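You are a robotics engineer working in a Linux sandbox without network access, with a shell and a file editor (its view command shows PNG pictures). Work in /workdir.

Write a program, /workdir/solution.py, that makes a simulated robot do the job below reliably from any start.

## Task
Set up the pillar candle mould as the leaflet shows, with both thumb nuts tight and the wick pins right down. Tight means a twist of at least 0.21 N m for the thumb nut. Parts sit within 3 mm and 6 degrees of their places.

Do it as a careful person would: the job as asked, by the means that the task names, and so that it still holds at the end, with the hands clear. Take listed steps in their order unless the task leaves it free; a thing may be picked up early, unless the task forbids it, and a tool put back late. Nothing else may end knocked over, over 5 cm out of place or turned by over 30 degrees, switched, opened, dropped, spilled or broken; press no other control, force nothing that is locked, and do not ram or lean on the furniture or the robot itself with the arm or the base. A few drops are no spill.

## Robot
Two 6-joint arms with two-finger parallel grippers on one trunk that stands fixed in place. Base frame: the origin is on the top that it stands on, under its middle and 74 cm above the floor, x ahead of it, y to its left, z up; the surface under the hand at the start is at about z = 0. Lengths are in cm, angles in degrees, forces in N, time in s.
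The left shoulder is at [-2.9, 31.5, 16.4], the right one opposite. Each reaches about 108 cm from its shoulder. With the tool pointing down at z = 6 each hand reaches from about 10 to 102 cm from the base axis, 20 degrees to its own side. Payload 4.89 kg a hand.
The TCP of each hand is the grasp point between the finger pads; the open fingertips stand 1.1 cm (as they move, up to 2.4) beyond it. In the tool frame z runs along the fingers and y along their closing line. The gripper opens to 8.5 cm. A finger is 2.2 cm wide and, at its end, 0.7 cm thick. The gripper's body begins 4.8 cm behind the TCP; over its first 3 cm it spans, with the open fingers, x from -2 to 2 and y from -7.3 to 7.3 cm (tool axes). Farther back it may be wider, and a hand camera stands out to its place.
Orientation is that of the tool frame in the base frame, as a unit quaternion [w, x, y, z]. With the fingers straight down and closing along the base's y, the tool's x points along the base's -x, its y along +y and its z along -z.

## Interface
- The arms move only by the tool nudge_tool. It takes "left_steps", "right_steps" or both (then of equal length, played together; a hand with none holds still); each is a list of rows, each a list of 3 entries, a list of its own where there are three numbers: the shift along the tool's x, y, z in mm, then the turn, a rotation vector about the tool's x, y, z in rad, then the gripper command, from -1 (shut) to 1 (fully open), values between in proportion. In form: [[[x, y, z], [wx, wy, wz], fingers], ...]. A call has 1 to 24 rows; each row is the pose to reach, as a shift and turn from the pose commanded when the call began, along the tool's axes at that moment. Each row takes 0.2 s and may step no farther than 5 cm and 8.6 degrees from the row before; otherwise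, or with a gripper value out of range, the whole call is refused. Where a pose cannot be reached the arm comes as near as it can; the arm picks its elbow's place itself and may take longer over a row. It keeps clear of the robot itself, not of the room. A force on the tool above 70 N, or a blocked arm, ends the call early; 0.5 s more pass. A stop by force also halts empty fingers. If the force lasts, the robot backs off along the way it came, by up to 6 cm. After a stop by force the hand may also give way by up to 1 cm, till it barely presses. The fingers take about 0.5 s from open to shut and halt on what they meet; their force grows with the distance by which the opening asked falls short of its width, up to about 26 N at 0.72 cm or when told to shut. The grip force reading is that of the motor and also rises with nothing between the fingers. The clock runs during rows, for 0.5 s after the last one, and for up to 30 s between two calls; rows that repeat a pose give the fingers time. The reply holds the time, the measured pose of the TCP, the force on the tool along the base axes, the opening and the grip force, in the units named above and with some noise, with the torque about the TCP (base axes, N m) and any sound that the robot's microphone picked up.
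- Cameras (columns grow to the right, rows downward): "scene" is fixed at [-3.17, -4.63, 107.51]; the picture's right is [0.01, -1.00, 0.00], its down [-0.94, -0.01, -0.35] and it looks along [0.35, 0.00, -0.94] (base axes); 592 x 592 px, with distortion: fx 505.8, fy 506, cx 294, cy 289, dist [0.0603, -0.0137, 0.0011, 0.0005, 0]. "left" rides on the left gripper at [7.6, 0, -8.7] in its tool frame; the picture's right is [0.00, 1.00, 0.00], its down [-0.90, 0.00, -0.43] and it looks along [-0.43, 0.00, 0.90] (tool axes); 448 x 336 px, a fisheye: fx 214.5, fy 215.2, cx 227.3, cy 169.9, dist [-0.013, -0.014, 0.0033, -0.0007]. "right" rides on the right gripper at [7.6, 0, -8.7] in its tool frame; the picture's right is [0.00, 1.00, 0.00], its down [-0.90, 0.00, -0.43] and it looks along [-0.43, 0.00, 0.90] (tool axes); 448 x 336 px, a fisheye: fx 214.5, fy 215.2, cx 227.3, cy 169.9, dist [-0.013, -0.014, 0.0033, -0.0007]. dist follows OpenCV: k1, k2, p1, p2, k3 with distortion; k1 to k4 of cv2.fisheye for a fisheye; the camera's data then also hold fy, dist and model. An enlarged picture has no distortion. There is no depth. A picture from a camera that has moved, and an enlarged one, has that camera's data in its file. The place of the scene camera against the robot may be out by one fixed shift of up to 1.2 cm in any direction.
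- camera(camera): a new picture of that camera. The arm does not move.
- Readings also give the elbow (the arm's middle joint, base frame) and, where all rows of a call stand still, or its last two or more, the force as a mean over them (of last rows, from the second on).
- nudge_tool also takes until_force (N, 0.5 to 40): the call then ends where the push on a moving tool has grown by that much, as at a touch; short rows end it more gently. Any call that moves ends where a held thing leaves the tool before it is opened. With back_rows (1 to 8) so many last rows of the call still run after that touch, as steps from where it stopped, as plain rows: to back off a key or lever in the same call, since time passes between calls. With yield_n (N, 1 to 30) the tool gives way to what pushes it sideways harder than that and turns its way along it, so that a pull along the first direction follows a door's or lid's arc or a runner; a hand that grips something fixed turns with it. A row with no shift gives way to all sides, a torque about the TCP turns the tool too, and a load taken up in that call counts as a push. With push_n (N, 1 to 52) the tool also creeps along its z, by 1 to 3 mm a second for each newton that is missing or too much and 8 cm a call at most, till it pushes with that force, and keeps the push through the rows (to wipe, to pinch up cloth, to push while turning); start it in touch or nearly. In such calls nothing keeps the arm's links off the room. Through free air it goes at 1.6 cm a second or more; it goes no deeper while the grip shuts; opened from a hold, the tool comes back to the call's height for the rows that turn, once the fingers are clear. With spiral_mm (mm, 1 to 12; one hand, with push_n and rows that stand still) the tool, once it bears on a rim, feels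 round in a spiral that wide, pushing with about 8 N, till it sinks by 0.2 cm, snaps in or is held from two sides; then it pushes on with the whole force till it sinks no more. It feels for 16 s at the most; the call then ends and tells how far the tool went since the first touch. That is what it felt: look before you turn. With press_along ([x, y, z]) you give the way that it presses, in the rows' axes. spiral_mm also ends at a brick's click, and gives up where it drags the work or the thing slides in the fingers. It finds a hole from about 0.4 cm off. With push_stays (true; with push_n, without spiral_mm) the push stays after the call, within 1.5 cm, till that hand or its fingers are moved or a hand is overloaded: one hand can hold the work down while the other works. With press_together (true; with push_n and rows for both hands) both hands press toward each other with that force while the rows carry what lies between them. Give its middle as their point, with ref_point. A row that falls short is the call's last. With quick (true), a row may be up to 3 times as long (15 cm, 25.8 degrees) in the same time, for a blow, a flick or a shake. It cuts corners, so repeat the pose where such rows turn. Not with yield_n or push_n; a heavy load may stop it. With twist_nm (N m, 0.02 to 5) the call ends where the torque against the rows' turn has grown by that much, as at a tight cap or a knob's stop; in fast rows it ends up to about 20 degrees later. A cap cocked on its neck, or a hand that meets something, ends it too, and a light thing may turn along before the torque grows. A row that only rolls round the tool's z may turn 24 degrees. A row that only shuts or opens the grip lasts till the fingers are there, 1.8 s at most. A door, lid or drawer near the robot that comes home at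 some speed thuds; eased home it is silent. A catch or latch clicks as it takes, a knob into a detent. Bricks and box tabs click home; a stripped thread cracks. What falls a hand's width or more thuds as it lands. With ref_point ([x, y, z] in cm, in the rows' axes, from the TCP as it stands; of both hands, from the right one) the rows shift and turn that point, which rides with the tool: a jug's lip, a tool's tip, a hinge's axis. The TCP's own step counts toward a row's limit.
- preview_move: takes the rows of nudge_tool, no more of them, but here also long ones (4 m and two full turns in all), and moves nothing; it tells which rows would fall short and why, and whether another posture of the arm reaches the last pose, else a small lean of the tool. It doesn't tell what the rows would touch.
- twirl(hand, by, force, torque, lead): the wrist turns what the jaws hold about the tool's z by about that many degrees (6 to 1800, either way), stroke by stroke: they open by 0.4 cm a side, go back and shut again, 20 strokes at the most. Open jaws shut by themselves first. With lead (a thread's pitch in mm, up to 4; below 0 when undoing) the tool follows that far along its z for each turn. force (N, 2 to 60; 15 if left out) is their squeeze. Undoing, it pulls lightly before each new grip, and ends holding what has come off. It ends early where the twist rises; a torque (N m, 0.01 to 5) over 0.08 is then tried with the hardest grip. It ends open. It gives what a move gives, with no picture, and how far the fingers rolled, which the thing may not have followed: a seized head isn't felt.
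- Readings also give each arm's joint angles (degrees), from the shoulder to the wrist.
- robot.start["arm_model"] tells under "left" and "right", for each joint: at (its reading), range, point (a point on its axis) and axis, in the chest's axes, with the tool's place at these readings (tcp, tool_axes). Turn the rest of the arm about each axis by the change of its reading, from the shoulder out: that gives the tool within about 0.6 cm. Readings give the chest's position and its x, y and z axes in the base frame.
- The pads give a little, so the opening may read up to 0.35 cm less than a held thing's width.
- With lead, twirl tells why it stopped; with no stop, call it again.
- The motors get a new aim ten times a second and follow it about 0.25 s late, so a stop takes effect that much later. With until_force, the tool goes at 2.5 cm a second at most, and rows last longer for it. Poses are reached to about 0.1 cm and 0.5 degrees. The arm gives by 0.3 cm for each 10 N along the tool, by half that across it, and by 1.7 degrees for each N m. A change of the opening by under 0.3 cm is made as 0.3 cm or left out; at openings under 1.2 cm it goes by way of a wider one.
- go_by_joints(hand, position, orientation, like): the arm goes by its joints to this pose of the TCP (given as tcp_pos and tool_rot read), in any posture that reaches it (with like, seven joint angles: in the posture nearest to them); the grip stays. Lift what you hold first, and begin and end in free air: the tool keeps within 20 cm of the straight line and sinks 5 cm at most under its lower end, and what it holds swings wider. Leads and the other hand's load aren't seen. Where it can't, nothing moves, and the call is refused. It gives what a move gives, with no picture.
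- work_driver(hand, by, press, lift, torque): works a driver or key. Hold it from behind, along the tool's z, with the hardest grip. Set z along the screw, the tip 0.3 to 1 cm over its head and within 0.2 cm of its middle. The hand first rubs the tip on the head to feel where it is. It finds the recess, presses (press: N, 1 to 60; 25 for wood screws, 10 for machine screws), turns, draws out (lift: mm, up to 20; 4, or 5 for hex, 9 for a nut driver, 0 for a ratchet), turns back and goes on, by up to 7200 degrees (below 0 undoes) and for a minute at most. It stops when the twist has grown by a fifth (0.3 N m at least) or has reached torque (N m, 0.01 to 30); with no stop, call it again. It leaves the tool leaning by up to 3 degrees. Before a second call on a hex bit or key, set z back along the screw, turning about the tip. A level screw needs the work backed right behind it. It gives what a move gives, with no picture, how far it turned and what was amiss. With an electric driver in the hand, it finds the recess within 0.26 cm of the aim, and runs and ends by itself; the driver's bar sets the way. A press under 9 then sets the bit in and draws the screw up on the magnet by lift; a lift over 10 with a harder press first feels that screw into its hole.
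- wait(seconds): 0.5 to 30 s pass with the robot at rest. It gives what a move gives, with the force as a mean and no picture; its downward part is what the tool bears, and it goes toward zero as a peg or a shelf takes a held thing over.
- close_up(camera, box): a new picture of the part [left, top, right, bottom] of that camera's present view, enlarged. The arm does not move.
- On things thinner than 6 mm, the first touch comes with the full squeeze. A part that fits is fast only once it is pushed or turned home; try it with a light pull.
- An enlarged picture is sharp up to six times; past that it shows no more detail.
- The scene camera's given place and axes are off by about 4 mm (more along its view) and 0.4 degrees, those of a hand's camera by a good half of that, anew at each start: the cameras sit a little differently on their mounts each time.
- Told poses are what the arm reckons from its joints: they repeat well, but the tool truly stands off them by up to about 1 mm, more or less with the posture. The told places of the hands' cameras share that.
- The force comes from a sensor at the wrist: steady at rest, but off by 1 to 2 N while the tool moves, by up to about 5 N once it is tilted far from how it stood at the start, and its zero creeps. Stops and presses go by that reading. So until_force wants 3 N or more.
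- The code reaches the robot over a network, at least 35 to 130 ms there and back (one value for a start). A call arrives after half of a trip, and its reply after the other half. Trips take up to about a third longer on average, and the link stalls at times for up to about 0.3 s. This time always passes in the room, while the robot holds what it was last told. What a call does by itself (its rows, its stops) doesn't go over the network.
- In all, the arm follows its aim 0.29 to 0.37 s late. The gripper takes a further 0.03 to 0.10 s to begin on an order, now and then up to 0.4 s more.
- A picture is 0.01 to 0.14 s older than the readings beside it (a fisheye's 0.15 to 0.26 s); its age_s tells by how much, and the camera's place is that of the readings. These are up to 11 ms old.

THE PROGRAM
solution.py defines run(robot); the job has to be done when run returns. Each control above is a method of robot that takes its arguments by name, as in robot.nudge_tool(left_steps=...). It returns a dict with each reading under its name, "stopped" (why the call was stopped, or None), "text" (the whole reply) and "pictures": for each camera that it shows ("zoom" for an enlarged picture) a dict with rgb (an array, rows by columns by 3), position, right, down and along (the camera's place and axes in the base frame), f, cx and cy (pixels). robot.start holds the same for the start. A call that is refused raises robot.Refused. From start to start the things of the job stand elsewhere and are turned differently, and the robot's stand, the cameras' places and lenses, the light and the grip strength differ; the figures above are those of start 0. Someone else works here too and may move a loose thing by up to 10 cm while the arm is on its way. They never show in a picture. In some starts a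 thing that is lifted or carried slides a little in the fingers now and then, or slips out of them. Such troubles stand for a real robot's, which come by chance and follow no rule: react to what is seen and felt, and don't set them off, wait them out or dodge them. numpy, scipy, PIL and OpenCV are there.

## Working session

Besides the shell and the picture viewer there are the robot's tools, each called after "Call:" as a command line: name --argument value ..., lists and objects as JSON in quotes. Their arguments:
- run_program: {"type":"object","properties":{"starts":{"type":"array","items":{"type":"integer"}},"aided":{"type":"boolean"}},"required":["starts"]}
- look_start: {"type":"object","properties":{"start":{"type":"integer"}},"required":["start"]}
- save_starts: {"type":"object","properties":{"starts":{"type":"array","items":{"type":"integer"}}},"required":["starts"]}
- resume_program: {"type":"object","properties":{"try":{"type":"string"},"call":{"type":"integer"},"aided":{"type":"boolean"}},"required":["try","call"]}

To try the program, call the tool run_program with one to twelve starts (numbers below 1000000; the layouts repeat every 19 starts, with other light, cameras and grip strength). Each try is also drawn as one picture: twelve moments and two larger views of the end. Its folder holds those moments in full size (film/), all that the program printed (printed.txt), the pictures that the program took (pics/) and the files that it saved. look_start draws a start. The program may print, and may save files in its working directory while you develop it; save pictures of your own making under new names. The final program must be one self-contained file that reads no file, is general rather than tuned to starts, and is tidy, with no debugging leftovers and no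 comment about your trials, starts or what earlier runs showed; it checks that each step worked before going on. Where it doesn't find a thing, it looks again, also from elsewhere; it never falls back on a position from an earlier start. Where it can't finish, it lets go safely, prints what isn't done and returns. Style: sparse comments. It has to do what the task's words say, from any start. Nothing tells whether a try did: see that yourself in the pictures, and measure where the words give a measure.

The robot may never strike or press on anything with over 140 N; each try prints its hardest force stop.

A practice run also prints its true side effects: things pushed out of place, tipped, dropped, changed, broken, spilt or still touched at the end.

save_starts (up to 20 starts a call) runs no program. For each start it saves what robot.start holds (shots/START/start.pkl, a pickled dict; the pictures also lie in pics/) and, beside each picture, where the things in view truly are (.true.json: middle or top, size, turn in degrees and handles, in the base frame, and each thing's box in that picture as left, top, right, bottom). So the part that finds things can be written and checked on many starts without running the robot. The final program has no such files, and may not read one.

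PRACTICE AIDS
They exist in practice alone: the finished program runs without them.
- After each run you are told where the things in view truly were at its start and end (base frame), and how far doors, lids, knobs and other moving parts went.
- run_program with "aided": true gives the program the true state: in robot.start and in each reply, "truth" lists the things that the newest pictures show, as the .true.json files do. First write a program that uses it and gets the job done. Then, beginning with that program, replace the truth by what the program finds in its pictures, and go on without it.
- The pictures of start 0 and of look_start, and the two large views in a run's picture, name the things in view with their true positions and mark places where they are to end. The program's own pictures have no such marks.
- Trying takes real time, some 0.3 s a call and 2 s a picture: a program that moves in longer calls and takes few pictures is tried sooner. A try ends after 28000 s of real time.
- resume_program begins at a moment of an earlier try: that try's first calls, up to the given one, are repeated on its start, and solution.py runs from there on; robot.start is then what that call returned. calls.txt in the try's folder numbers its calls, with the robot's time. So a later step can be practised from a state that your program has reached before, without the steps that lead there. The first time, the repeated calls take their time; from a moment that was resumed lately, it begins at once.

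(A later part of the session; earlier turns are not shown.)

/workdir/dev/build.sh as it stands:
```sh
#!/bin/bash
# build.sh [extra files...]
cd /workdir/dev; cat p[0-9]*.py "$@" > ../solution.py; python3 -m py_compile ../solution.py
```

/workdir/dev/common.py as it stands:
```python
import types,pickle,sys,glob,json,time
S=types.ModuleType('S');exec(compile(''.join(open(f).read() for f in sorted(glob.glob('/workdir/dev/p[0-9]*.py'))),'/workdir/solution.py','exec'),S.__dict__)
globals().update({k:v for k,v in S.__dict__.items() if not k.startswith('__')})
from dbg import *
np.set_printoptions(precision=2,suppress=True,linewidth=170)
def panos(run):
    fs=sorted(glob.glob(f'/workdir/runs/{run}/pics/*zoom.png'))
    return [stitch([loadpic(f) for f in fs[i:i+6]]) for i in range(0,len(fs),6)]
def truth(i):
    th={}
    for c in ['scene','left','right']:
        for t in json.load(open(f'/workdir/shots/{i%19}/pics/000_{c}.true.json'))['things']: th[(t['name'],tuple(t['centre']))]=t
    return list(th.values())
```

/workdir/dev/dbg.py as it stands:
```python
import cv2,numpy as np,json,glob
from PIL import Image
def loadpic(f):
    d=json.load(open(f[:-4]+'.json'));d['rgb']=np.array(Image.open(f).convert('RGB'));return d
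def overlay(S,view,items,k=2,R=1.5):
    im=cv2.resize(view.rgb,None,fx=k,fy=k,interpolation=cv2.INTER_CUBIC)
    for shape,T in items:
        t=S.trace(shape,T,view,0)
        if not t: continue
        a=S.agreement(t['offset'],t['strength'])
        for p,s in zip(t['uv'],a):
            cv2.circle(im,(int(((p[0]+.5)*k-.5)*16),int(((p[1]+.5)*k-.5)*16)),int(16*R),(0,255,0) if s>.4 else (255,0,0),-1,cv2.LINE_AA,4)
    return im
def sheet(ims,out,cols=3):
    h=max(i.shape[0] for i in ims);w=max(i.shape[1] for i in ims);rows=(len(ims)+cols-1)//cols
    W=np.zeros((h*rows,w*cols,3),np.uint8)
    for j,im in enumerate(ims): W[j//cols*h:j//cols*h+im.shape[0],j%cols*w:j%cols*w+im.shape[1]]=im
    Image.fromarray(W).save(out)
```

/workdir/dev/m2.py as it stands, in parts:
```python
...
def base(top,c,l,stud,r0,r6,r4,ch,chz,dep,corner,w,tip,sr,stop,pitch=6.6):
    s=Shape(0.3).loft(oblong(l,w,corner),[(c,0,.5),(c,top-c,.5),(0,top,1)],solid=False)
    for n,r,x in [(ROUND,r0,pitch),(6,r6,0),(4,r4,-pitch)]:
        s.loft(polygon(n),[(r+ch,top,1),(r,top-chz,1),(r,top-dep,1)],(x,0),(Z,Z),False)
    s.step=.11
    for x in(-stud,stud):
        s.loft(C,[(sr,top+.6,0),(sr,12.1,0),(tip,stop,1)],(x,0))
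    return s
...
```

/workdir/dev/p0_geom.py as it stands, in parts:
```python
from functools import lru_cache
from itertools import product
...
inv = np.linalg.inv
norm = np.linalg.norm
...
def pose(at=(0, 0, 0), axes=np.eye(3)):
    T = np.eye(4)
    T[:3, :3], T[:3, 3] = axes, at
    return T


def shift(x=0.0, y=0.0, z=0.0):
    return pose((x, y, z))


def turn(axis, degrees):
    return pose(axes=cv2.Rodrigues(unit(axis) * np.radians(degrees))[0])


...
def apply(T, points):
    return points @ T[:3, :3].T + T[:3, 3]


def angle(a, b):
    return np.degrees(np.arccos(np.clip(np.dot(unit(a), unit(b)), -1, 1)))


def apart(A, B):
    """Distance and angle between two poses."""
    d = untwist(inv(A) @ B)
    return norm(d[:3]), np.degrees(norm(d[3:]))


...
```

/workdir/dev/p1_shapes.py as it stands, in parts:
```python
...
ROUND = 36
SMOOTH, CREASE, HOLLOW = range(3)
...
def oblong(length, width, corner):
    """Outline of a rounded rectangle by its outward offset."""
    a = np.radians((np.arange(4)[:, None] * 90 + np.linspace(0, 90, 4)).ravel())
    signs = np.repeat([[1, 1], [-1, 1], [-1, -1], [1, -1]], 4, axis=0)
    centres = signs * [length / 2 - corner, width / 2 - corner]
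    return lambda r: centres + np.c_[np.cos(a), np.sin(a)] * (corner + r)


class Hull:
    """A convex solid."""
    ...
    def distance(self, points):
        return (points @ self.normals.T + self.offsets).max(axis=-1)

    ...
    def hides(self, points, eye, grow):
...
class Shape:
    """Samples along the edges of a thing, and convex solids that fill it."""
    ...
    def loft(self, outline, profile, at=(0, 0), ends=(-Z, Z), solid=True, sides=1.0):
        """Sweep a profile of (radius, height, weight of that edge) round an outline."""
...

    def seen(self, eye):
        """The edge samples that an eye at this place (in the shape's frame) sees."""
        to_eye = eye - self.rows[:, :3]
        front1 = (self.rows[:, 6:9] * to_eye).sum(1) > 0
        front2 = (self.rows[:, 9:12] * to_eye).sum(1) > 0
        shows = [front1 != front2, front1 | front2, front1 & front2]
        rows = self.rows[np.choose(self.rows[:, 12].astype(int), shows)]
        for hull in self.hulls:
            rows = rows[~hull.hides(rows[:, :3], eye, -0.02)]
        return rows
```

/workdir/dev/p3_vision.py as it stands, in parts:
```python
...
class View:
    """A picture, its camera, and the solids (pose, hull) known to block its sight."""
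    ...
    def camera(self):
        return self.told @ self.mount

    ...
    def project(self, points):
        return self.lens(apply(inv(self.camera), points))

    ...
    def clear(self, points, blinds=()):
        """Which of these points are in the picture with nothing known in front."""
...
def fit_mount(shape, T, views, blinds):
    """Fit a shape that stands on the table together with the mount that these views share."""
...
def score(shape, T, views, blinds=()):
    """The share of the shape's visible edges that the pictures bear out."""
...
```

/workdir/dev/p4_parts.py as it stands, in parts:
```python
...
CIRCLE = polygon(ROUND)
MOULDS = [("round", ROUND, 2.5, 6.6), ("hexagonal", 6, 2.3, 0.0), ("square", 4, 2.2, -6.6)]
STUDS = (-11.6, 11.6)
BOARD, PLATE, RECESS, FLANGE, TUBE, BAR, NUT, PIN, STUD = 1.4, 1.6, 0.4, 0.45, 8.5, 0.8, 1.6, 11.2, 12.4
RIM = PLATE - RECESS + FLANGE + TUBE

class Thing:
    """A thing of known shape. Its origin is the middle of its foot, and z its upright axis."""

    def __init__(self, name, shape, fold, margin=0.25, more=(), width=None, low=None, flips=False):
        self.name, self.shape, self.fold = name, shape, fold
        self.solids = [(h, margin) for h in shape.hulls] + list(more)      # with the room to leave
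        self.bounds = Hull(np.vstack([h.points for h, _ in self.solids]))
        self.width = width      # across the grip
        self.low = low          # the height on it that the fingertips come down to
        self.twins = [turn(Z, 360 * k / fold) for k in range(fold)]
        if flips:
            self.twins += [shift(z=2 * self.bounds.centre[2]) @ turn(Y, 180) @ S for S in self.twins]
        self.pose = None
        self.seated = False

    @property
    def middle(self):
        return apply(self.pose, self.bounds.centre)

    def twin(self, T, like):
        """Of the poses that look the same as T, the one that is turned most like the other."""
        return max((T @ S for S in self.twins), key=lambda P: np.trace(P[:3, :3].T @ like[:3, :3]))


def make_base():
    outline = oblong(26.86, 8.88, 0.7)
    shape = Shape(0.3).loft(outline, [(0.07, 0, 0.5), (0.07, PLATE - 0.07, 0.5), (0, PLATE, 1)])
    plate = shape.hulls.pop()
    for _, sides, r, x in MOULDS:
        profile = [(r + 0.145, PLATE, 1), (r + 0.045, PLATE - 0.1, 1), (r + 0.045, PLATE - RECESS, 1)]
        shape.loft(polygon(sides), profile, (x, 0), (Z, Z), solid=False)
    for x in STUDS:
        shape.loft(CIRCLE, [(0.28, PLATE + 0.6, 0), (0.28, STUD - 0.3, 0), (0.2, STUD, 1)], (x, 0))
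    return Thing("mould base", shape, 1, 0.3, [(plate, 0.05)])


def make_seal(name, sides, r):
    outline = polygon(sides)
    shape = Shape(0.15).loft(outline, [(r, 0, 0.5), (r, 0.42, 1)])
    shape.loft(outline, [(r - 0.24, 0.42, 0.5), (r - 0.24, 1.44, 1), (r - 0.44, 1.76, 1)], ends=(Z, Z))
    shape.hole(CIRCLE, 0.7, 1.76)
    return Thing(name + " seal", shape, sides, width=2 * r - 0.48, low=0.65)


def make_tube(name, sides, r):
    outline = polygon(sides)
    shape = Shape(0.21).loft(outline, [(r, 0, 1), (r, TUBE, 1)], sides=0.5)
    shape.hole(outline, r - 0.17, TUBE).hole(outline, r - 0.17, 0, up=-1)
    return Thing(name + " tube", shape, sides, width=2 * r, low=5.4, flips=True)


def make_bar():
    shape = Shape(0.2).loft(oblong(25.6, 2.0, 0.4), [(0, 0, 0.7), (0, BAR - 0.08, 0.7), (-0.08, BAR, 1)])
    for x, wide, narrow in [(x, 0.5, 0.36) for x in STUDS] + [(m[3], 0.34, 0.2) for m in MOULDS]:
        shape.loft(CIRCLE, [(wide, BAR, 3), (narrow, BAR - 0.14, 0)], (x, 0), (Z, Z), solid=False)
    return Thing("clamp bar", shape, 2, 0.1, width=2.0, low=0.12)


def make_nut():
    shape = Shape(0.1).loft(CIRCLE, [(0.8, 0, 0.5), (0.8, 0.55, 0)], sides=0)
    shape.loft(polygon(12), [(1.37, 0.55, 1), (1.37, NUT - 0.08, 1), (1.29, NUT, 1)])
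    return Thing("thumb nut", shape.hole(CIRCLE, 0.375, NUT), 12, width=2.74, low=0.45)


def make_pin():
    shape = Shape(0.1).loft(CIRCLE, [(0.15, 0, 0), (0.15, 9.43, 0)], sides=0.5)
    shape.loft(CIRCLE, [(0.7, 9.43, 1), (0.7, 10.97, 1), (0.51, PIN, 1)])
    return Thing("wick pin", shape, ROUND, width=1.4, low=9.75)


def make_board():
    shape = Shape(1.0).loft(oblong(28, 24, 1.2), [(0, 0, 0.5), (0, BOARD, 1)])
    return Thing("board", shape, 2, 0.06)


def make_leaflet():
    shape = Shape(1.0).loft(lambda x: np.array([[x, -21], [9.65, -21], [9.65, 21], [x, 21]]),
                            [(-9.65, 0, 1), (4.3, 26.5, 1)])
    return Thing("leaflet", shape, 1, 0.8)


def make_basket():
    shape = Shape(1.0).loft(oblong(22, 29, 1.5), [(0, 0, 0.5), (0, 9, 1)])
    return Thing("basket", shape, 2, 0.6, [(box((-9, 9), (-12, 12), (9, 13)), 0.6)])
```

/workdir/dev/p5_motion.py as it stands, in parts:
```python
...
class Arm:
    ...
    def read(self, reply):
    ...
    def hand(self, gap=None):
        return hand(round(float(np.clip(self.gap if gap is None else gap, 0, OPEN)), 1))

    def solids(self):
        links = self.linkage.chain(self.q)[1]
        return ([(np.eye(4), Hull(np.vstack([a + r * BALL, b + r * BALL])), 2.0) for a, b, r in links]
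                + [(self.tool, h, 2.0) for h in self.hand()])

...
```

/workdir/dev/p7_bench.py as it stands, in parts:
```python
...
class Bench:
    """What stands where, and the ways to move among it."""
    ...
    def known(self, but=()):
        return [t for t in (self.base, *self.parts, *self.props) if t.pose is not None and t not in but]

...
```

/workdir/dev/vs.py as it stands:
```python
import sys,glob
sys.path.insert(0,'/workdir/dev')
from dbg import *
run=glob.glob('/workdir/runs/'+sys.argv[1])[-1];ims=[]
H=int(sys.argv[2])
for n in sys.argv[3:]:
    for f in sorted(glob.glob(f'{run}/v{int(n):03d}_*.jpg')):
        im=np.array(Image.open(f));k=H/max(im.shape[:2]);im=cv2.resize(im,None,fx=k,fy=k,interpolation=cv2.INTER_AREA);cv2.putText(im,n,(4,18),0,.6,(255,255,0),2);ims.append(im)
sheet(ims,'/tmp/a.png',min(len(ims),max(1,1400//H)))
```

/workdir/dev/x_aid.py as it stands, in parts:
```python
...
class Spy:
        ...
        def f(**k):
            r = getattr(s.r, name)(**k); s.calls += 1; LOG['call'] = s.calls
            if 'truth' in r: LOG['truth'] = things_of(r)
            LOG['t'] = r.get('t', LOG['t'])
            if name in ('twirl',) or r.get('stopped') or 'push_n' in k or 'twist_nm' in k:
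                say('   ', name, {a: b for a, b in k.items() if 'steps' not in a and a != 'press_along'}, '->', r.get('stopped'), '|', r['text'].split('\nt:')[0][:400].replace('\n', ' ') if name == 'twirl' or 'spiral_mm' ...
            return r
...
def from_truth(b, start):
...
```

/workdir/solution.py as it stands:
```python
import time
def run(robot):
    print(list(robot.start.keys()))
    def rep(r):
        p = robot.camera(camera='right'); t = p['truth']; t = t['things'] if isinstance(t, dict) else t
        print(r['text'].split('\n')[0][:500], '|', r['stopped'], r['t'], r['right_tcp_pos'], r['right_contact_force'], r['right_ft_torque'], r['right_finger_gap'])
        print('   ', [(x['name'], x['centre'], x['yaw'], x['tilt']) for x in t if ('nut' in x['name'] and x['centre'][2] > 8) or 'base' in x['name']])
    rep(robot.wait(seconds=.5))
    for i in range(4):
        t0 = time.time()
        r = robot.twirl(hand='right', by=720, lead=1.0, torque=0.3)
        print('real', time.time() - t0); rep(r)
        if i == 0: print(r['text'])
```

```bash
cd /workdir
cd dev; cat > mkp.py <<'E'
from common import *
for i in (0,1,3,5,7,10,12,14,15,16):
    pickle.dump(panos(f'007_start{i}'),open(f'/tmp/p{i}.pkl','wb'))
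E
python3 mkp.py; cat > /tmp/t.py <<'E'
import sys;sys.path.insert(0,'/workdir/dev')
from common import *
import collections
D=collections.defaultdict(list)
for i in (0,1,3,5,7,10,12,14,15,16):
    P=pickle.load(open(f'/tmp/p{i}.pkl','rb'));th=truth(i)
    for j,p in enumerate(P):
        v=View(p,np.eye(4));hsv=cv2.cvtColor(cv2.GaussianBlur(v.rgb,(0,0),1.5).astype(np.float32)/255,cv2.COLOR_RGB2HSV)
        for t in th:
            n=t['name'];c=np.array(t['centre'],float)
            if 'seal' in n: c+=[1.2,0,.8]
            elif 'nut' in n: c+=[.85,0,.8]
            elif 'pin' in n: c[2]+=5
            elif 'bar' in n: c+=[3,0,.4]
            elif 'clamp board' in n: c+=[-12,3,-1.1]
            elif 'napkin' in n: pass
            else: continue
            u=v.project(c)
            if 10<u[0]<1180 and 10<u[1]<640 and abs(u[0]-598)<450: D[n].append(hsv[int(u[1]),int(u[0])])
for n,a in D.items():
    a=np.array(a)
    if n in('wick pin','napkin'): a[:,0]=(a[:,0]+180)%360-180
    print(n,len(a),[np.percentile(a[:,k],[3,15,50,85,97]).round(2).tolist() for k in range(3)])
E
python3 /tmp/t.py
```

```text
square seal 35 [[117.11, 122.05, 128.68, 131.43, 134.1], [0.39, 0.41, 0.44, 0.46, 0.49], [0.43, 0.5, 0.59, 0.65, 0.69]]
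clamp bar 40 [[0.0, 22.97, 210.0, 241.8, 294.9], [0.0, 0.02, 0.05, 0.1, 0.13], [0.2, 0.24, 0.29, 0.35, 0.42]]
thumb nut 69 [[39.22, 40.99, 43.1, 47.33, 50.73], [0.05, 0.52, 0.58, 0.63, 0.66], [0.41, 0.46, 0.56, 0.91, 1.0]]
clamp board 35 [[33.34, 34.01, 35.38, 38.91, 40.54], [0.21, 0.26, 0.3, 0.35, 0.36], [0.51, 0.57, 0.64, 0.74, 0.83]]
round seal 27 [[213.21, 213.49, 214.59, 216.01, 216.27], [0.52, 0.53, 0.56, 0.6, 0.65], [0.45, 0.57, 0.72, 0.8, 0.84]]
hexagonal seal 29 [[24.74, 25.36, 26.36, 27.13, 29.3], [0.66, 0.68, 0.71, 0.73, 0.76], [0.62, 0.73, 0.81, 0.92, 0.95]]
wick pin 30 [[-1.84, -1.05, 1.19, 2.52, 4.8], [0.49, 0.58, 0.62, 0.64, 0.66], [0.48, 0.51, 0.58, 0.68, 0.8]]
napkin 10 [[-39.01, -34.03, -23.99, -18.79, -14.22], [0.28, 0.31, 0.32, 0.34, 0.34], [0.43, 0.45, 0.54, 0.59, 0.6]]
```

```bash
cd /workdir/dev; python3 - <<'E'
s=open('p4_parts.py').read()
i=s.index('class Thing:');j=s.index('    @property\n    def middle')
s=s[:i]+'''class Thing:
    """A thing of known shape. Its origin is the middle of its foot, and z its upright axis."""

    def __init__(self, name, shape, fold, margin=0.25, more=(), width=None, low=None, flips=False,
                 tilts=(), floors=(0, BOARD), colour=None):
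        self.name, self.shape, self.fold = name, shape, fold
        self.solids = [(h, margin) for h in shape.hulls] + list(more)      # with the room to leave
        self.bounds = Hull(np.vstack([h.points for h, _ in self.solids]))
        self.width = width      # across the grip
        self.low = low          # the height on it that the fingertips come down to
        self.tilts = tilts      # how it may lie when it doesn't stand
        self.floors = floors    # heights that it may rest on
        self.colour = colour    # hue, its tolerance, least saturation
        self.twins = [turn(Z, 360 * k / fold) for k in range(fold)]
        if flips:
            self.twins += [shift(z=2 * self.bounds.centre[2]) @ turn(Y, 180) @ S for S in self.twins]
        self.pose = None
        self.seated = False

'''+s[j:]
s=s.replace('''MOULDS = [("round", ROUND, 2.5, 6.6), ("hexagonal", 6, 2.3, 0.0), ("square", 4, 2.2, -6.6)]
''','''MOULDS = [("round", ROUND, 2.5, 6.6), ("hexagonal", 6, 2.3, 0.0), ("square", 4, 2.2, -6.6)]
COLOURS = {"round": (214, 15, 0.42), "hexagonal": (25, 8, 0.52), "square": (127, 28, 0.27)}
''')
s=s.replace("[(plate, 0.05)])","[(plate, 0.05)], floors=[0])")
s=s.replace("width=2 * r - 0.48, low=0.65)","width=2 * r - 0.48, low=0.65,\n                 tilts=(24, 180), colour=COLOURS[name])")
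s=s.replace("low=5.4, flips=True)","low=5.4, flips=True, tilts=[90])")
s=s.replace("width=2.0, low=0.12)","width=2.0, low=0.12, flips=True,\n                 tilts=[90], floors=(0, BOARD, 2.6))")
s=s.replace("(1.37, 0.55, 1), (1.37, NUT - 0.08, 1), (1.29, NUT, 1)","(1.355, 0.55, 1), (1.355, NUT - 0.08, 1), (1.275, NUT, 1)")
s=s.replace("width=2.74, low=0.45)","width=2.71, low=0.45,\n                 tilts=(45, 90, 180), colour=(46, 11, 0.42))")
s=s.replace("width=1.4, low=9.75)","width=1.4, low=9.75,\n                 tilts=[87], floors=(0, 1.5), colour=(1, 11, 0.42))")
s=s.replace("shape, 2, 0.06)","shape, 2, 0.06, floors=[0])").replace("shape, 1, 0.8)","shape, 1, 0.8, floors=[0])").replace("(9, 13)), 0.6)])","(9, 13)), 0.6)], floors=[0])")
s=s.replace("0.4, 0.45, 8.5","0.4, 0.5, 8.5")
open('p4_parts.py','w').write(s)
E
cat > p6_find.py <<'E'


# ---------------------------------------------------------------- finding

class Sketch:
    """A wide view boiled down to where edges of each direction, and each hue, are near."""

    SHRINK, WAYS = 2, 12

    def __init__(self, view):
        self.view = view
        gx, gy = [cv2.Sobel(view.tone, -1, *d, scale=1 / 8) for d in ((1, 0), (0, 1))]
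        way = (gx * gx - gy * gy).sum(2) + 2j * (gx * gy).sum(2)
        way = cv2.GaussianBlur(np.dstack([way.real, way.imag]), (0, 0), 1.5)
        size, way = norm(way, axis=2), np.arctan2(way[..., 1], way[..., 0])
        strength = size / (size + (0.8 * EDGE) ** 2)
        height, width = size.shape
        uv = np.mgrid[:height:8, :width:8][::-1].reshape(2, -1).T
        rays = np.c_[(uv - [view.picture["cx"], view.picture["cy"]]) / view.f, np.ones(len(uv))]
        free = view.clear(apply(view.camera, 25 * rays)).reshape(-1, len(range(0, width, 8)))
        free = cv2.erode(free.astype(np.uint8), np.ones((3, 3)))
        self.free = self.small(np.kron(free, np.ones((8, 8)))[:height, :width] * view.picture.get("valid", 1))
        layers = []
        for k in range(self.WAYS):
            layer = strength * np.maximum(np.cos(way - 2 * np.pi * k / self.WAYS), 0) ** 2
            layer = cv2.dilate(self.small(layer), cv2.getStructuringElement(cv2.MORPH_ELLIPSE, (5, 5)))
            layers.append(cv2.GaussianBlur(layer, (0, 0), 1.2))
        busy = cv2.blur(np.mean(layers, axis=0), (15, 15))
        self.layers = (np.array(layers) - busy) * self.free
        self.hsv = cv2.cvtColor(self.small(view.rgb / 255), cv2.COLOR_RGB2HSV)

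    def small(self, image):
        return cv2.resize(image.astype(np.float32), None, fx=1 / self.SHRINK, fy=1 / self.SHRINK,
                          interpolation=cv2.INTER_AREA)

    def cells(self, points):
        uv = self.view.project(points) / self.SHRINK + 0.25
        return (uv[..., 1].clip(0, self.free.shape[0] - 1).astype(int),
                uv[..., 0].clip(0, self.free.shape[1] - 1).astype(int))

    def tinted(self, colour):
        hue, tolerance, saturation = colour
        off = np.abs((self.hsv[..., 0] - hue + 180) % 360 - 180)
        mask = (off < tolerance) & (self.hsv[..., 1] > saturation) & (self.hsv[..., 2] > 0.15)
        mask = cv2.morphologyEx(mask.astype(np.float32), cv2.MORPH_OPEN, np.ones((2, 2)))
        return cv2.dilate(mask, np.ones((7, 7))) * self.free

    def support(self, shape, T, offsets, count=48):
        """For the shape at T shifted by each small offset: the edges found, and the share in sight."""
        rows = shape.seen(apply(inv(T), self.view.camera[:3, 3]), shape.sparse)
        if not len(rows):
            return 0, 0
        total = np.cumsum(rows[:, 13])
        rows = rows[np.searchsorted(total, (np.arange(count) + 0.5) / count * total[-1])]
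        points = apply(T, rows[:, :3])
        du, dv = (self.view.project(points + 0.01 * rows[:, 3:6] @ T[:3, :3].T) - self.view.project(points)).T
        ways = np.round(np.arctan2(du, -dv) / np.pi * self.WAYS).astype(int) % self.WAYS
        v, u = self.cells(points + offsets[:, None])
        return self.layers[ways, v, u].mean(1), self.free[v, u].mean(1)


def stances(thing, tilts):
    """Poses about the thing's middle, at heights where it could rest, that cover every way to lie."""
    step = min(20, 50 / norm(thing.bounds.half[:2]))
    for tilt in tilts:
        if tilt % 180 == 0:
            turns = [turn(Z, yaw) @ turn(X, tilt) for yaw in np.arange(0, 360 / thing.fold, step)]
        elif tilt < 80:
            turns = [turn(Z, yaw) @ turn(X, tilt) @ turn(Z, roll) for yaw in range(0, 360, 45)
                     for roll in np.arange(0, 360 / thing.fold, 30)]
        else:
            span = 180 if len(thing.twins) > thing.fold else 360
            turns = [turn(Z, yaw) @ turn(X, tilt) for yaw in np.arange(0, span, min(20, 50 / norm(thing.bounds.half)))]
        for R, floor in product(turns, thing.floors):
            T = R @ pose(-thing.bounds.centre)
            yield shift(z=floor - apply(T, thing.bounds.points)[:, 2].min()) @ T


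def candidates(thing, sketches, area, tilts, count):
    """The likeliest poses of a thing whose middle is in the area (x0, x1, y0, y1)."""
    grid = np.mgrid[area[0]:area[1]:0.6, area[2]:area[3]:0.6, :1].reshape(3, -1).T
    masks = [s.tinted(thing.colour) for s in sketches] if thing.colour else None
    found = []
    for T in stances(thing, tilts):
        spots = grid
        if masks:
            cells = [s.cells(grid + apply(T, thing.solids[-1][0].centre)) for s in sketches]
            hits = sum(m[c] for m, c in zip(masks, cells))
            spots = grid[hits > 0.55 * sum(s.free[c] for s, c in zip(sketches, cells))]
        blocks = np.floor((spots[:, :2] - [area[0], area[2]]) / 14) @ [1, 100]
        for block in np.unique(blocks):
            near = spots[blocks == block]
            centre = near.mean(0)
            edges, sight = np.sum([np.broadcast_arrays(*s.support(thing.shape, pose(centre) @ T, near - centre), near[:, 0])[:2]
                                   for s in sketches], axis=0)
            merit = edges / (sight + 0.5)
            for _ in range(3):
                k = np.argmax(merit)
                found.append((merit[k], pose(near[k]) @ T))
                merit[norm(near - near[k], axis=1) < 2.5] = -1
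    chosen = []
    for merit, T in sorted(found, key=lambda f: -f[0]):
        if merit > 0 and not any(alike(thing, T, P) for _, P in chosen):
            chosen.append((merit, T))
        if len(chosen) == count:
            break
    return chosen


def alike(thing, A, B, distance=1.2, degrees=14):
    if norm(apply(A, thing.bounds.centre) - apply(B, thing.bounds.centre)) > distance:
        return False
    return apart(thing.twin(A, B), B)[1] < degrees
E
python3 - <<'E'
s=open('/workdir/dev/p1_shapes.py').read()
i=s.index("    def seen(self")
s=s[:i]+'''    @cached_property
    def sparse(self):
        """A few of the samples."""
        rows = self.rows[np.random.default_rng(0).permutation(len(self.rows))]
        smooth = rows[:, 12] == SMOOTH
        share = min(1, 200 / (~smooth).sum())
        return np.vstack([part[:int(share * len(part))] for part in (rows[smooth], rows[~smooth])])

    def seen(self, eye, rows=None):
        """The edge samples that an eye at this place (in the shape's frame) sees."""
        rows = self.rows if rows is None else rows
        to_eye = eye - rows[:, :3]
        front1 = (rows[:, 6:9] * to_eye).sum(1) > 0
        front2 = (rows[:, 9:12] * to_eye).sum(1) > 0
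        shows = [front1 != front2, front1 | front2, front1 & front2]
        rows = rows[np.choose(rows[:, 12].astype(int), shows)]
        for hull in self.hulls:
            rows = rows[~hull.hides(rows[:, :3], eye, -0.02)]
        return rows
'''
open('/workdir/dev/p1_shapes.py','w').write(s)
s=open('/workdir/dev/p0_geom.py').read()
open('/workdir/dev/p0_geom.py','w').write(s.replace("import lru_cache","import cached_property, lru_cache"))
E
cat > d1.py <<'E'
from common import *
exec(open('/workdir/dev/x_aid.py').read(),S.__dict__)
def load(i,js):
    class R: start=pickle.load(open(f'/workdir/shots/{i}/start.pkl','rb'))
    b=Bench(R);P=pickle.load(open(f'/tmp/p{i}.pkl','rb'));V=[]
    for j in js:
        arm=b.left if j<4 else b.right
        v=View(P[j],np.eye(4));tool=v.told@inv(arm.eye);v.blinds=[(tool,h) for h in hand(8.5)[:-2]];V.append(v)
    t=Bench(R);S.from_truth(t,i)
    return b,t,V
if __name__=='__main__':
  for i in map(int,sys.argv[1:]):
    b,t,V=load(i,(0,1,2));T,m,q=fit_mount(b.base.shape,t.base.pose,V,[])
    t0=time.time();K=[Sketch(v) for v in V];print(i,'mount q',round(q,2),'sk',round(time.time()-t0,1))
    for th,area,tilts,ks in [(t.base,(18,46,-18,24),[0],K[:1])]+[(x,(10,54,5,62),[0,*x.tilts[:1]],K) for x in t.seals+t.tubes]+[(t.boards[0],(24,44,12,46),[0],K),(t.props[2],(50,68,-14,14),[0],K),(t.props[3],(50,70,30,55),[0],K)]:
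        t0=time.time();C=candidates(th,ks,area,tilts,5);t1=time.time()
        o=[]
        for mer,T in C:
            T,q=fit(th.shape,T,[k.view for k in ks],(.5,.5,.4,5,5,8) if th.width else (.5,.5,.1,.1,.1,3),(.8,.4,.15))
            d=norm((apply(T,th.bounds.centre)-th.middle)[:2]) if th.pose is not None else -1
            o.append(f'{mer:.2f}/{q:.2f}/{d:.1f}/{angle(T[:3,2],Z):.0f}')
        print(f'  {th.name:15s} {t1-t0:.1f}s {time.time()-t1:.1f}s',' '.join(o))
E
python3 d1.py 5 14
```

```text
5 mount q 0.7 sk 0.7
  mould base      1.4s 0.6s 0.48/0.89/0.2/0 0.40/0.67/0.2/0 0.29/0.38/6.7/0 0.24/0.37/6.4/0 0.23/0.33/6.7/0
  round seal      0.1s 0.5s 0.42/0.47/0.1/21 0.41/0.42/0.2/6 0.38/0.65/0.1/29 0.37/0.40/0.2/15 0.37/0.65/0.2/29
  hexagonal seal  0.2s 0.6s 0.44/0.69/0.1/1 0.39/0.69/0.2/2 0.39/0.69/0.1/1 0.39/0.69/0.2/2 0.37/0.69/0.2/1
  square seal     0.3s 0.7s 0.45/0.69/0.1/17 0.44/0.69/0.1/18 0.44/0.69/0.1/17 0.39/0.59/0.2/16 0.38/0.44/0.2/10
  round tube      3.5s 0.3s 0.42/0.40/30.4/96 0.42/0.68/0.2/1 0.40/0.68/0.3/1 0.38/0.34/34.7/94 0.35/0.44/15.9/2
  hexagonal tube  3.6s 0.5s 0.37/0.70/0.2/0 0.35/0.70/0.2/0 0.33/0.43/26.0/93 0.33/0.67/0.2/1 0.32/0.68/0.2/1
  square tube     3.8s 0.3s 0.42/0.67/0.2/90 0.38/0.67/0.2/90 0.36/0.39/11.5/90 0.34/0.21/11.8/89 0.34/0.42/40.9/94
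  board           1.5s 0.2s 0.51/0.77/58.1/0 0.30/0.50/58.2/0 0.27/0.37/53.4/0 0.27/0.40/62.8/0 0.27/0.41/60.1/0
  leaflet         2.7s 0.2s 0.47/0.80/0.2/0 0.35/0.41/1.0/0 0.33/0.30/1.3/0 0.31/0.31/10.8/0 0.27/0.27/1.7/0
  basket          1.1s 0.2s 0.52/0.64/-1.0/0 0.38/0.52/-1.0/0 0.32/0.39/-1.0/0 0.30/0.42/-1.0/0 0.28/0.38/-1.0/0
14 mount q 0.67 sk 0.7
  mould base      1.4s 0.5s 0.43/0.88/0.0/0 0.37/0.66/0.0/0 0.26/0.34/7.6/0 0.25/0.36/7.2/0 0.23/0.41/6.6/0
  round seal      0.1s 0.7s 0.48/0.77/0.1/19 0.47/0.76/0.1/19 0.46/0.58/0.1/10 0.45/0.76/0.1/19 0.43/0.56/0.1/9
  hexagonal seal  0.1s 0.7s 0.42/0.67/0.1/1 0.42/0.59/0.2/11 0.39/0.58/0.2/12 0.38/0.68/0.1/1 0.37/0.67/0.1/2
  square seal     0.2s 0.7s 0.49/0.68/0.1/1 0.45/0.68/0.1/1 0.44/0.67/0.1/2 0.43/0.68/0.1/2 0.42/0.68/0.1/2
  round tube      3.6s 0.4s 0.38/0.45/17.8/1 0.37/0.45/23.4/90 0.36/0.66/0.1/91 0.34/0.49/0.6/88 0.34/0.66/0.1/91
  hexagonal tube  3.7s 0.5s 0.39/0.76/0.1/0 0.39/0.76/0.1/0 0.36/0.53/18.2/90 0.30/0.49/18.0/91 0.29/0.41/11.5/83
  square tube     3.8s 0.4s 0.41/0.70/0.1/90 0.37/0.47/19.3/90 0.36/0.52/0.8/91 0.35/0.46/22.2/90 0.35/0.31/19.9/88
  board           1.6s 0.3s 0.54/0.85/54.2/0 0.33/0.56/54.3/0 0.31/0.43/56.2/0 0.29/0.28/42.8/0 0.28/0.41/56.3/0
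  leaflet         3.0s 0.2s 0.44/0.82/0.1/0 0.38/0.50/0.6/0 0.32/0.33/5.8/0 0.31/0.48/1.0/0 0.29/0.57/2.6/0
  basket          1.2s 0.3s 0.52/0.70/-1.0/0 0.37/0.50/-1.0/0 0.36/0.51/-1.0/0 0.30/0.44/-1.0/0 0.30/0.39/-1.0/0
```

```bash
cd /workdir/dev; cat > /tmp/t.py <<'E'
import sys;sys.path.insert(0,'/workdir/dev')
from d1 import *
ims=[]
for i in (14,10):
    b,t,V=load(i,(4,5))
    ps=sorted([p.pose[:3,3] for p in t.pins],key=lambda p:p[0]);d=ps[2]-ps[0]
    R=pose(ps[1]*[1,1,0])@turn(Z,np.degrees(np.arctan2(d[1],d[0])))
    rack=Shape(.5).loft(oblong(18,3,.2),[(0,1.4,1),(0,4.9,1)])
    bl=Shape(.3)
    for x in (-8.5,8.5): bl.loft(oblong(1.2,5,.1),[(0,-1.2,1),(0,0,1)],(x,0))
    for v in V: ims.append(overlay(S,v,[(rack,R),(bl,t.bar.pose)],1,1.2)[60:760,250:950])
sheet(ims,'/tmp/a.png',2)
E
python3 /tmp/t.py
```

```text
(no output)
```

View /tmp/a.png

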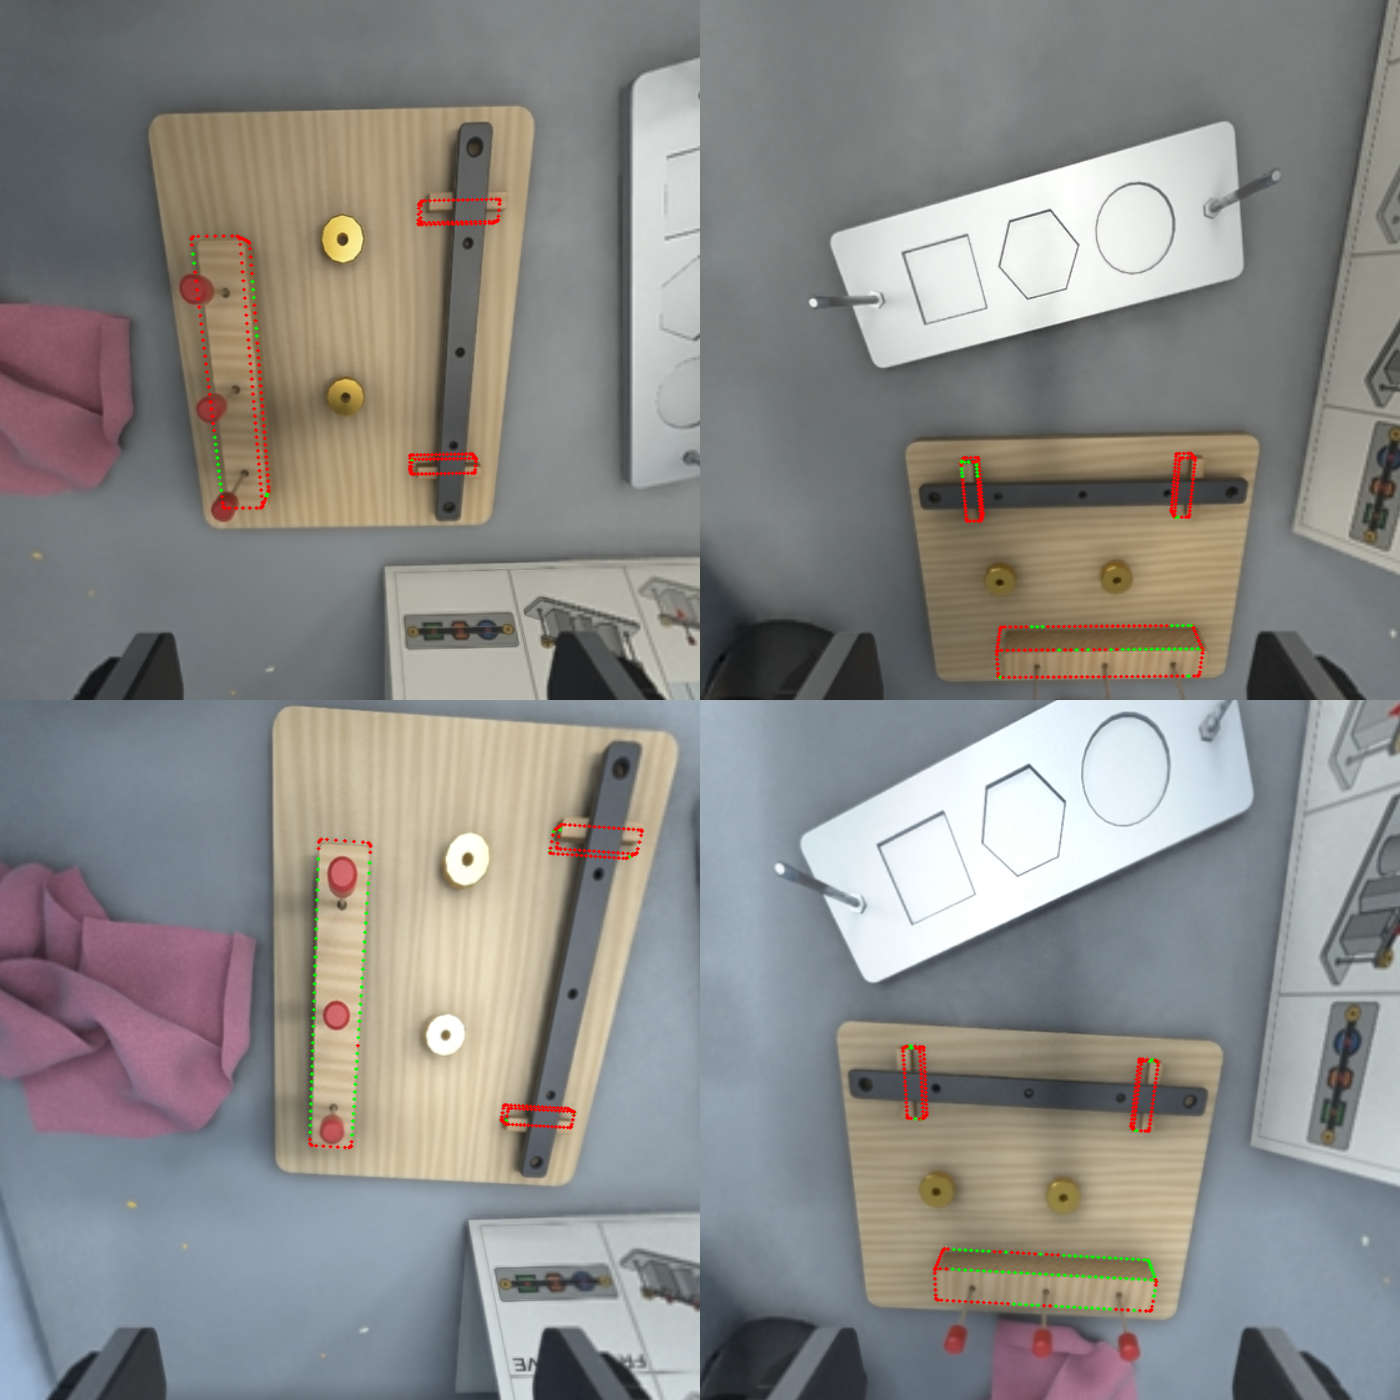

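```bash
cd /workdir/dev; python3 - <<'E'
s=open('p6_find.py').read()
s=s.replace("& (self.hsv[..., 2] > 0.15)\n","& (self.hsv[..., 2] > 0.15)\n        mask |= (self.hsv[..., 2] > 0.95) & (self.hsv[..., 1] < saturation)     # glare\n")
s=s.replace("            return 0, 0\n","            return np.zeros((2, len(offsets)))\n")
s=s.replace("return self.layers[ways, v, u].mean(1), self.free[v, u].mean(1)","return np.array([self.layers[ways, v, u].mean(1), self.free[v, u].mean(1)])")
i=s.index("def stances(")
s=s[:i]+'''def stances(thing, tilt):
    """Poses with the middle over the origin that cover the ways to rest with this tilt."""
    if tilt % 180 == 0:
        yaws, rolls = np.arange(0, 360 / thing.fold, min(20, 50 / norm(thing.bounds.half[:2]))), [0]
    elif tilt < 80:
        yaws, rolls = range(0, 360, 45), np.arange(0, 360 / thing.fold, 30)
    else:
        yaws, rolls = np.arange(0, 180 if thing.flips else 360, min(20, 50 / norm(thing.bounds.half))), [0]
    for yaw, roll, floor in product(yaws, rolls, thing.floors):
        T = turn(Z, yaw) @ turn(X, tilt) @ turn(Z, roll) @ pose(-thing.bounds.centre)
        yield shift(z=floor - apply(T, thing.bounds.points)[:, 2].min()) @ T


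def candidates(thing, sketches, grid, tilt, count):
    """The likeliest poses of a thing whose middle is over one of these points."""
    masks = [s.tinted(thing.colour) for s in sketches] if thing.colour else None
    found = []
    for T in stances(thing, tilt):
        spots = grid
        if masks:
            cells = [s.cells(grid + apply(T, thing.solids[-1][0].centre)) for s in sketches]
            hits = sum(m[c] for m, c in zip(masks, cells))
            spots = grid[hits > 0.55 * sum(s.free[c] for s, c in zip(sketches, cells))]
        blocks = np.floor(spots[:, :2] / 14) @ [1, 100]
        for block in np.unique(blocks):
            near = spots[blocks == block]
            centre = near.mean(0)
            edges, sight = sum(s.support(thing.shape, pose(centre) @ T, near - centre) for s in sketches)
            merit = edges / (sight + 0.5)
            for _ in range(3):
                k = np.argmax(merit)
                found.append((merit[k], pose(near[k]) @ T))
                merit[norm(near - near[k], axis=1) < 2.5] = -1
    chosen = []
    for merit, T in sorted(found, key=lambda f: -f[0]):
        if merit > 0.12 and len(chosen) < count and not any(thing.alike(T, P, 1.2, 14) for P in chosen):
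            chosen.append(T)
    return chosen


def spot(thing, sketches, area, others):
    """The best pose for a thing in the area (x0, x1, y0, y1) beside the others, and its score."""
    grid = np.mgrid[area[0]:area[1]:0.6, area[2]:area[3]:0.6, :1].reshape(3, -1).T
    tall = [t for t in others if t.bounds.half[2] > 0.75 and t.fold != 1 or t.width is None and t.bounds.half[2] > 9]
    for t in tall:
        grid = grid[t.bounds.distance(apply(inv(t.pose), grid + t.middle * Z * bool(t.width) + 0.5 * Z * (not t.width))) > 0.3]
    views = [s.view for s in sketches]
    blinds = [(t.pose, h) for t in others for h, _ in t.solids if t.width]
    spread = (0.5, 0.5, 0.5, 8, 8, 8) if thing.width else (0.5, 0.5, 0.1, 0.1, 0.1, 3)
    best = (None, 0.0)
    for tilt in (0, *thing.tilts):
        if best[1] > 0.62 and not thing.colour:
            break
        for T in candidates(thing, sketches, grid, tilt, 3 if thing.colour else 8):
            T, quality = fit(thing.shape, T, views, spread, (0.8, 0.4, 0.15), blinds)
            if quality > best[1] - 0.15:
                best = max(best, fit(thing.shape, T, views, spread, (0.4, 0.15), blinds), key=lambda f: f[1])
    return best
'''
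s=s.replace('''    tall = [t for t in others if t.bounds.half[2] > 0.75 and t.fold != 1 or t.width is None and t.bounds.half[2] > 9]
    for t in tall:
        grid = grid[t.bounds.distance(apply(inv(t.pose), grid + t.middle * Z * bool(t.width) + 0.5 * Z * (not t.width))) > 0.3]
''','''    for t in others:
        for hull, _ in t.solids:
            if t.name == thing.name or not t.flat:
                level = apply(t.pose, hull.centre)[2] * Z
                grid = grid[hull.distance(apply(inv(t.pose), grid + level)) > 0.4]
''')
open('p6_find.py','w').write(s)

s=open('p4_parts.py').read()
s=s.replace("        self.name, self.shape, self.fold = name, shape, fold\n","        self.name, self.shape, self.fold, self.flips = name, shape, fold, flips\n")
s=s.replace("floors=(0, BOARD), colour=None):","floors=(0, BOARD), colour=None, flat=False):")
s=s.replace("        self.twins = [turn","        self.flat = flat        # other things may lie on it\n        self.twins = [turn")
s=s.replace("[(plate, 0.05)], floors=[0])","[(plate, 0.05)], floors=[0], flat=True)").replace("shape, 2, 0.06, floors=[0])","shape, 2, 0.06, floors=[0], flat=True)")
s=s.replace("        self.seated = False\n","        self.last = None        # where it was last known to be\n        self.seat = None        # its pose on the base, once it is there\n")
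s=s.replace('''

def make_base''','''
    def alike(self, A, B, distance, degrees):
        """Whether two poses of it are the same within these bounds."""
        off = norm(apply(A, self.bounds.centre) - apply(B, self.bounds.centre))
        return off < distance and apart(self.twin(A, B), B)[1] < degrees + 5 * (self.fold == ROUND)


def make_base''')
s=s.replace('''def make_leaflet''','''RACK = [(box((-7, 11), (-9, -5.8), (0, 4.9)), 0.15)] + [(box((x - 0.6, x + 0.6), (5.4, 10.6), (0, 2.55)), 0.1)
                                                        for x in (-9, 9)]


def make_leaflet''')
open('p4_parts.py','w').write(s)
E
cat > d2.py <<'E'
from d1 import *
for i in map(int,sys.argv[1:]):
    b,t,V=load(i,(0,1,2,4,5));fit_mount(b.base.shape,t.base.pose,V[:3],[])
    _,_,W=load(i,(4,5,6));fit_mount(b.base.shape,t.base.pose,W,[])
    K=[Sketch(v) for v in V[:3]];R=[Sketch(v) for v in W[:2]];o=[];t0=time.time()
    for th,area,ks in [(b.base,(18,46,-18,24),K[:1]),(b.props[2],(50,68,-14,14),K),(b.props[3],(50,70,30,55),K),(b.boards[0],(24,44,12,46),K)]+[(x,(8,56,0,64),K) for x in b.seals+b.tubes]+[(b.boards[1],(24,44,-46,-12),R)]+[(x,(8,56,-64,0),R) for x in [b.bar]+b.nuts+b.pins]:
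        T,q=spot(th,ks,area,b.known());th.pose=T
        d=min([norm(th.middle-x.middle) for x in t.known() if x.name==th.name]+[9.9]) if T is not None else -1
        o.append(f'{th.name[:2]}{th.name.split()[-1][:2]} {q:.2f}/{d:.1f}/{angle(T[:3,2],Z) if T is not None else 0:.0f}')
    print(i,round(time.time()-t0),' '.join(o),flush=True)
E
export OMP_NUM_THREADS=1; (python3 d2.py 0 1 3 5 7 & python3 d2.py 10 12 14 15 16; wait)
```

```text
0 36 moba 0.86/0.1/0 lele 0.84/0.4/0 baba 0.69/9.9/0 bobo 0.77/9.9/0 rose 0.71/1.1/177 hese 0.58/0.2/1 sqse 0.69/0.9/166 rotu 0.63/0.1/0 hetu 0.64/0.2/1 sqtu 0.67/0.4/2 bobo 0.86/0.1/0 clba 0.65/0.2/6 thnu 0.55/0.0/6 thnu 0.53/0.2/2 wipi 0.48/0.2/4 wipi 0.40/0.1/2 wipi 0.39/0.3/4
10 49 moba 0.87/0.0/0 lele 0.76/0.3/0 baba 0.60/9.9/0 bobo 0.78/9.9/0 rose 0.67/0.8/174 hese 0.60/0.1/32 sqse 0.69/0.5/175 rotu 0.56/0.1/1 hetu 0.57/0.1/1 sqtu 0.68/0.1/89 bobo 0.90/0.1/0 clba 0.74/0.1/1 thnu 0.64/0.0/3 thnu 0.63/0.2/6 wipi 0.62/0.1/2 wipi 0.62/0.1/3 wipi 0.54/0.0/2
1 50 moba 0.76/0.0/0 lele 0.70/0.3/0 baba 0.51/9.9/0 bobo 0.67/9.9/0 rose 0.64/1.1/173 hese 0.62/1.2/176 sqse 0.65/1.3/170 rotu 0.41/9.9/78 hetu 0.42/0.5/1 sqtu 0.61/0.1/91 bobo 0.90/0.2/0 clba 0.73/0.3/2 thnu 0.68/0.2/1 thnu 0.64/0.2/3 wipi 0.60/0.3/3 wipi 0.55/0.3/3 wipi 0.51/0.3/2
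12 49 moba 0.84/0.1/0 lele 0.77/0.4/0 baba 0.62/9.9/0 bobo 0.82/9.9/0 rose 0.71/0.1/0 hese 0.74/1.1/169 sqse 0.67/1.1/166 rotu 0.66/0.4/1 hetu 0.61/0.1/1 sqtu 0.54/0.1/89 bobo 0.88/0.2/0 clba 0.72/0.2/1 thnu 0.67/0.2/7 thnu 0.63/0.2/4 wipi 0.61/0.5/6 wipi 0.50/0.2/2 wipi 0.47/0.3/4
3 50 moba 0.81/0.1/0 lele 0.72/9.9/0 baba 0.51/0.3/0 bobo 0.70/9.9/0 rose 0.48/9.9/179 hese 0.62/0.9/167 sqse 0.67/1.0/173 rotu 0.57/0.5/1 hetu 0.51/0.5/1 sqtu 0.48/0.5/1 bobo 0.90/9.9/0 clba 0.73/0.2/1 thnu 0.67/0.1/10 thnu 0.66/0.2/4 wipi 0.62/0.2/2 wipi 0.63/0.5/6 wipi 0.54/0.2/2
14 44 moba 0.88/0.0/0 lele 0.84/0.4/0 baba 0.71/9.9/0 bobo 0.85/9.9/0 rose 0.77/0.2/19 hese 0.68/0.8/164 sqse 0.71/1.0/172 rotu 0.66/0.1/91 hetu 0.76/0.1/0 sqtu 0.70/0.1/90 bobo 0.93/0.1/0 clba 0.75/0.2/5 thnu 0.72/0.2/4 thnu 0.68/0.2/3 wipi 0.60/0.2/3 wipi 0.55/0.1/2 wipi 0.53/0.2/2
5 43 moba 0.89/0.2/0 lele 0.81/0.3/0 baba 0.64/9.9/0 bobo 0.77/9.9/0 rose 0.65/0.2/30 hese 0.74/1.0/166 sqse 0.69/0.1/18 rotu 0.68/0.4/1 hetu 0.70/0.2/0 sqtu 0.67/0.2/90 bobo 0.85/0.1/0 clba 0.63/0.1/4 thnu 0.59/0.2/5 thnu 0.57/0.1/3 wipi 0.41/0.2/2 wipi 0.40/0.2/2 wipi 0.38/0.3/4
15 52 moba 0.81/0.0/0 lele 0.80/0.4/0 baba 0.69/9.9/0 bobo 0.83/9.9/0 rose 0.70/1.0/171 hese 0.72/1.1/171 sqse 0.56/9.9/178 rotu 0.59/0.1/90 hetu 0.56/0.1/0 sqtu 0.49/0.2/0 bobo 0.82/0.2/0 clba 0.72/0.1/4 thnu 0.62/0.1/6 thnu 0.60/0.1/2 wipi 0.48/0.2/2 wipi 0.46/0.3/3 wipi 0.38/0.2/2
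7 46 moba 0.87/0.1/0 lele 0.74/0.3/0 baba 0.66/9.9/0 bobo 0.83/9.9/0 rose 0.70/0.8/174 hese 0.69/1.0/176 sqse 0.68/0.8/171 rotu 0.63/0.2/91 hetu 0.65/0.2/2 sqtu 0.76/0.2/90 bobo 0.95/0.1/0 clba 0.77/0.2/2 thnu 0.73/0.1/1 thnu 0.69/0.2/12 wipi 0.62/0.2/3 wipi 0.60/0.2/3 wipi 0.54/0.2/2
16 48 moba 0.80/0.1/0 lele 0.65/0.4/0 baba 0.47/9.9/0 bobo 0.58/9.9/0 rose 0.42/1.0/171 hese 0.54/0.8/177 sqse 0.67/1.1/170 rotu 0.75/5.8/90 hetu 0.49/9.9/87 sqtu 0.50/0.2/0 bobo 0.87/0.1/0 clba 0.73/0.2/2 thnu 0.66/0.2/7 thnu 0.65/0.2/2 wipi 0.63/0.2/3 wipi 0.62/0.2/2 wipi 0.54/0.1/2
```

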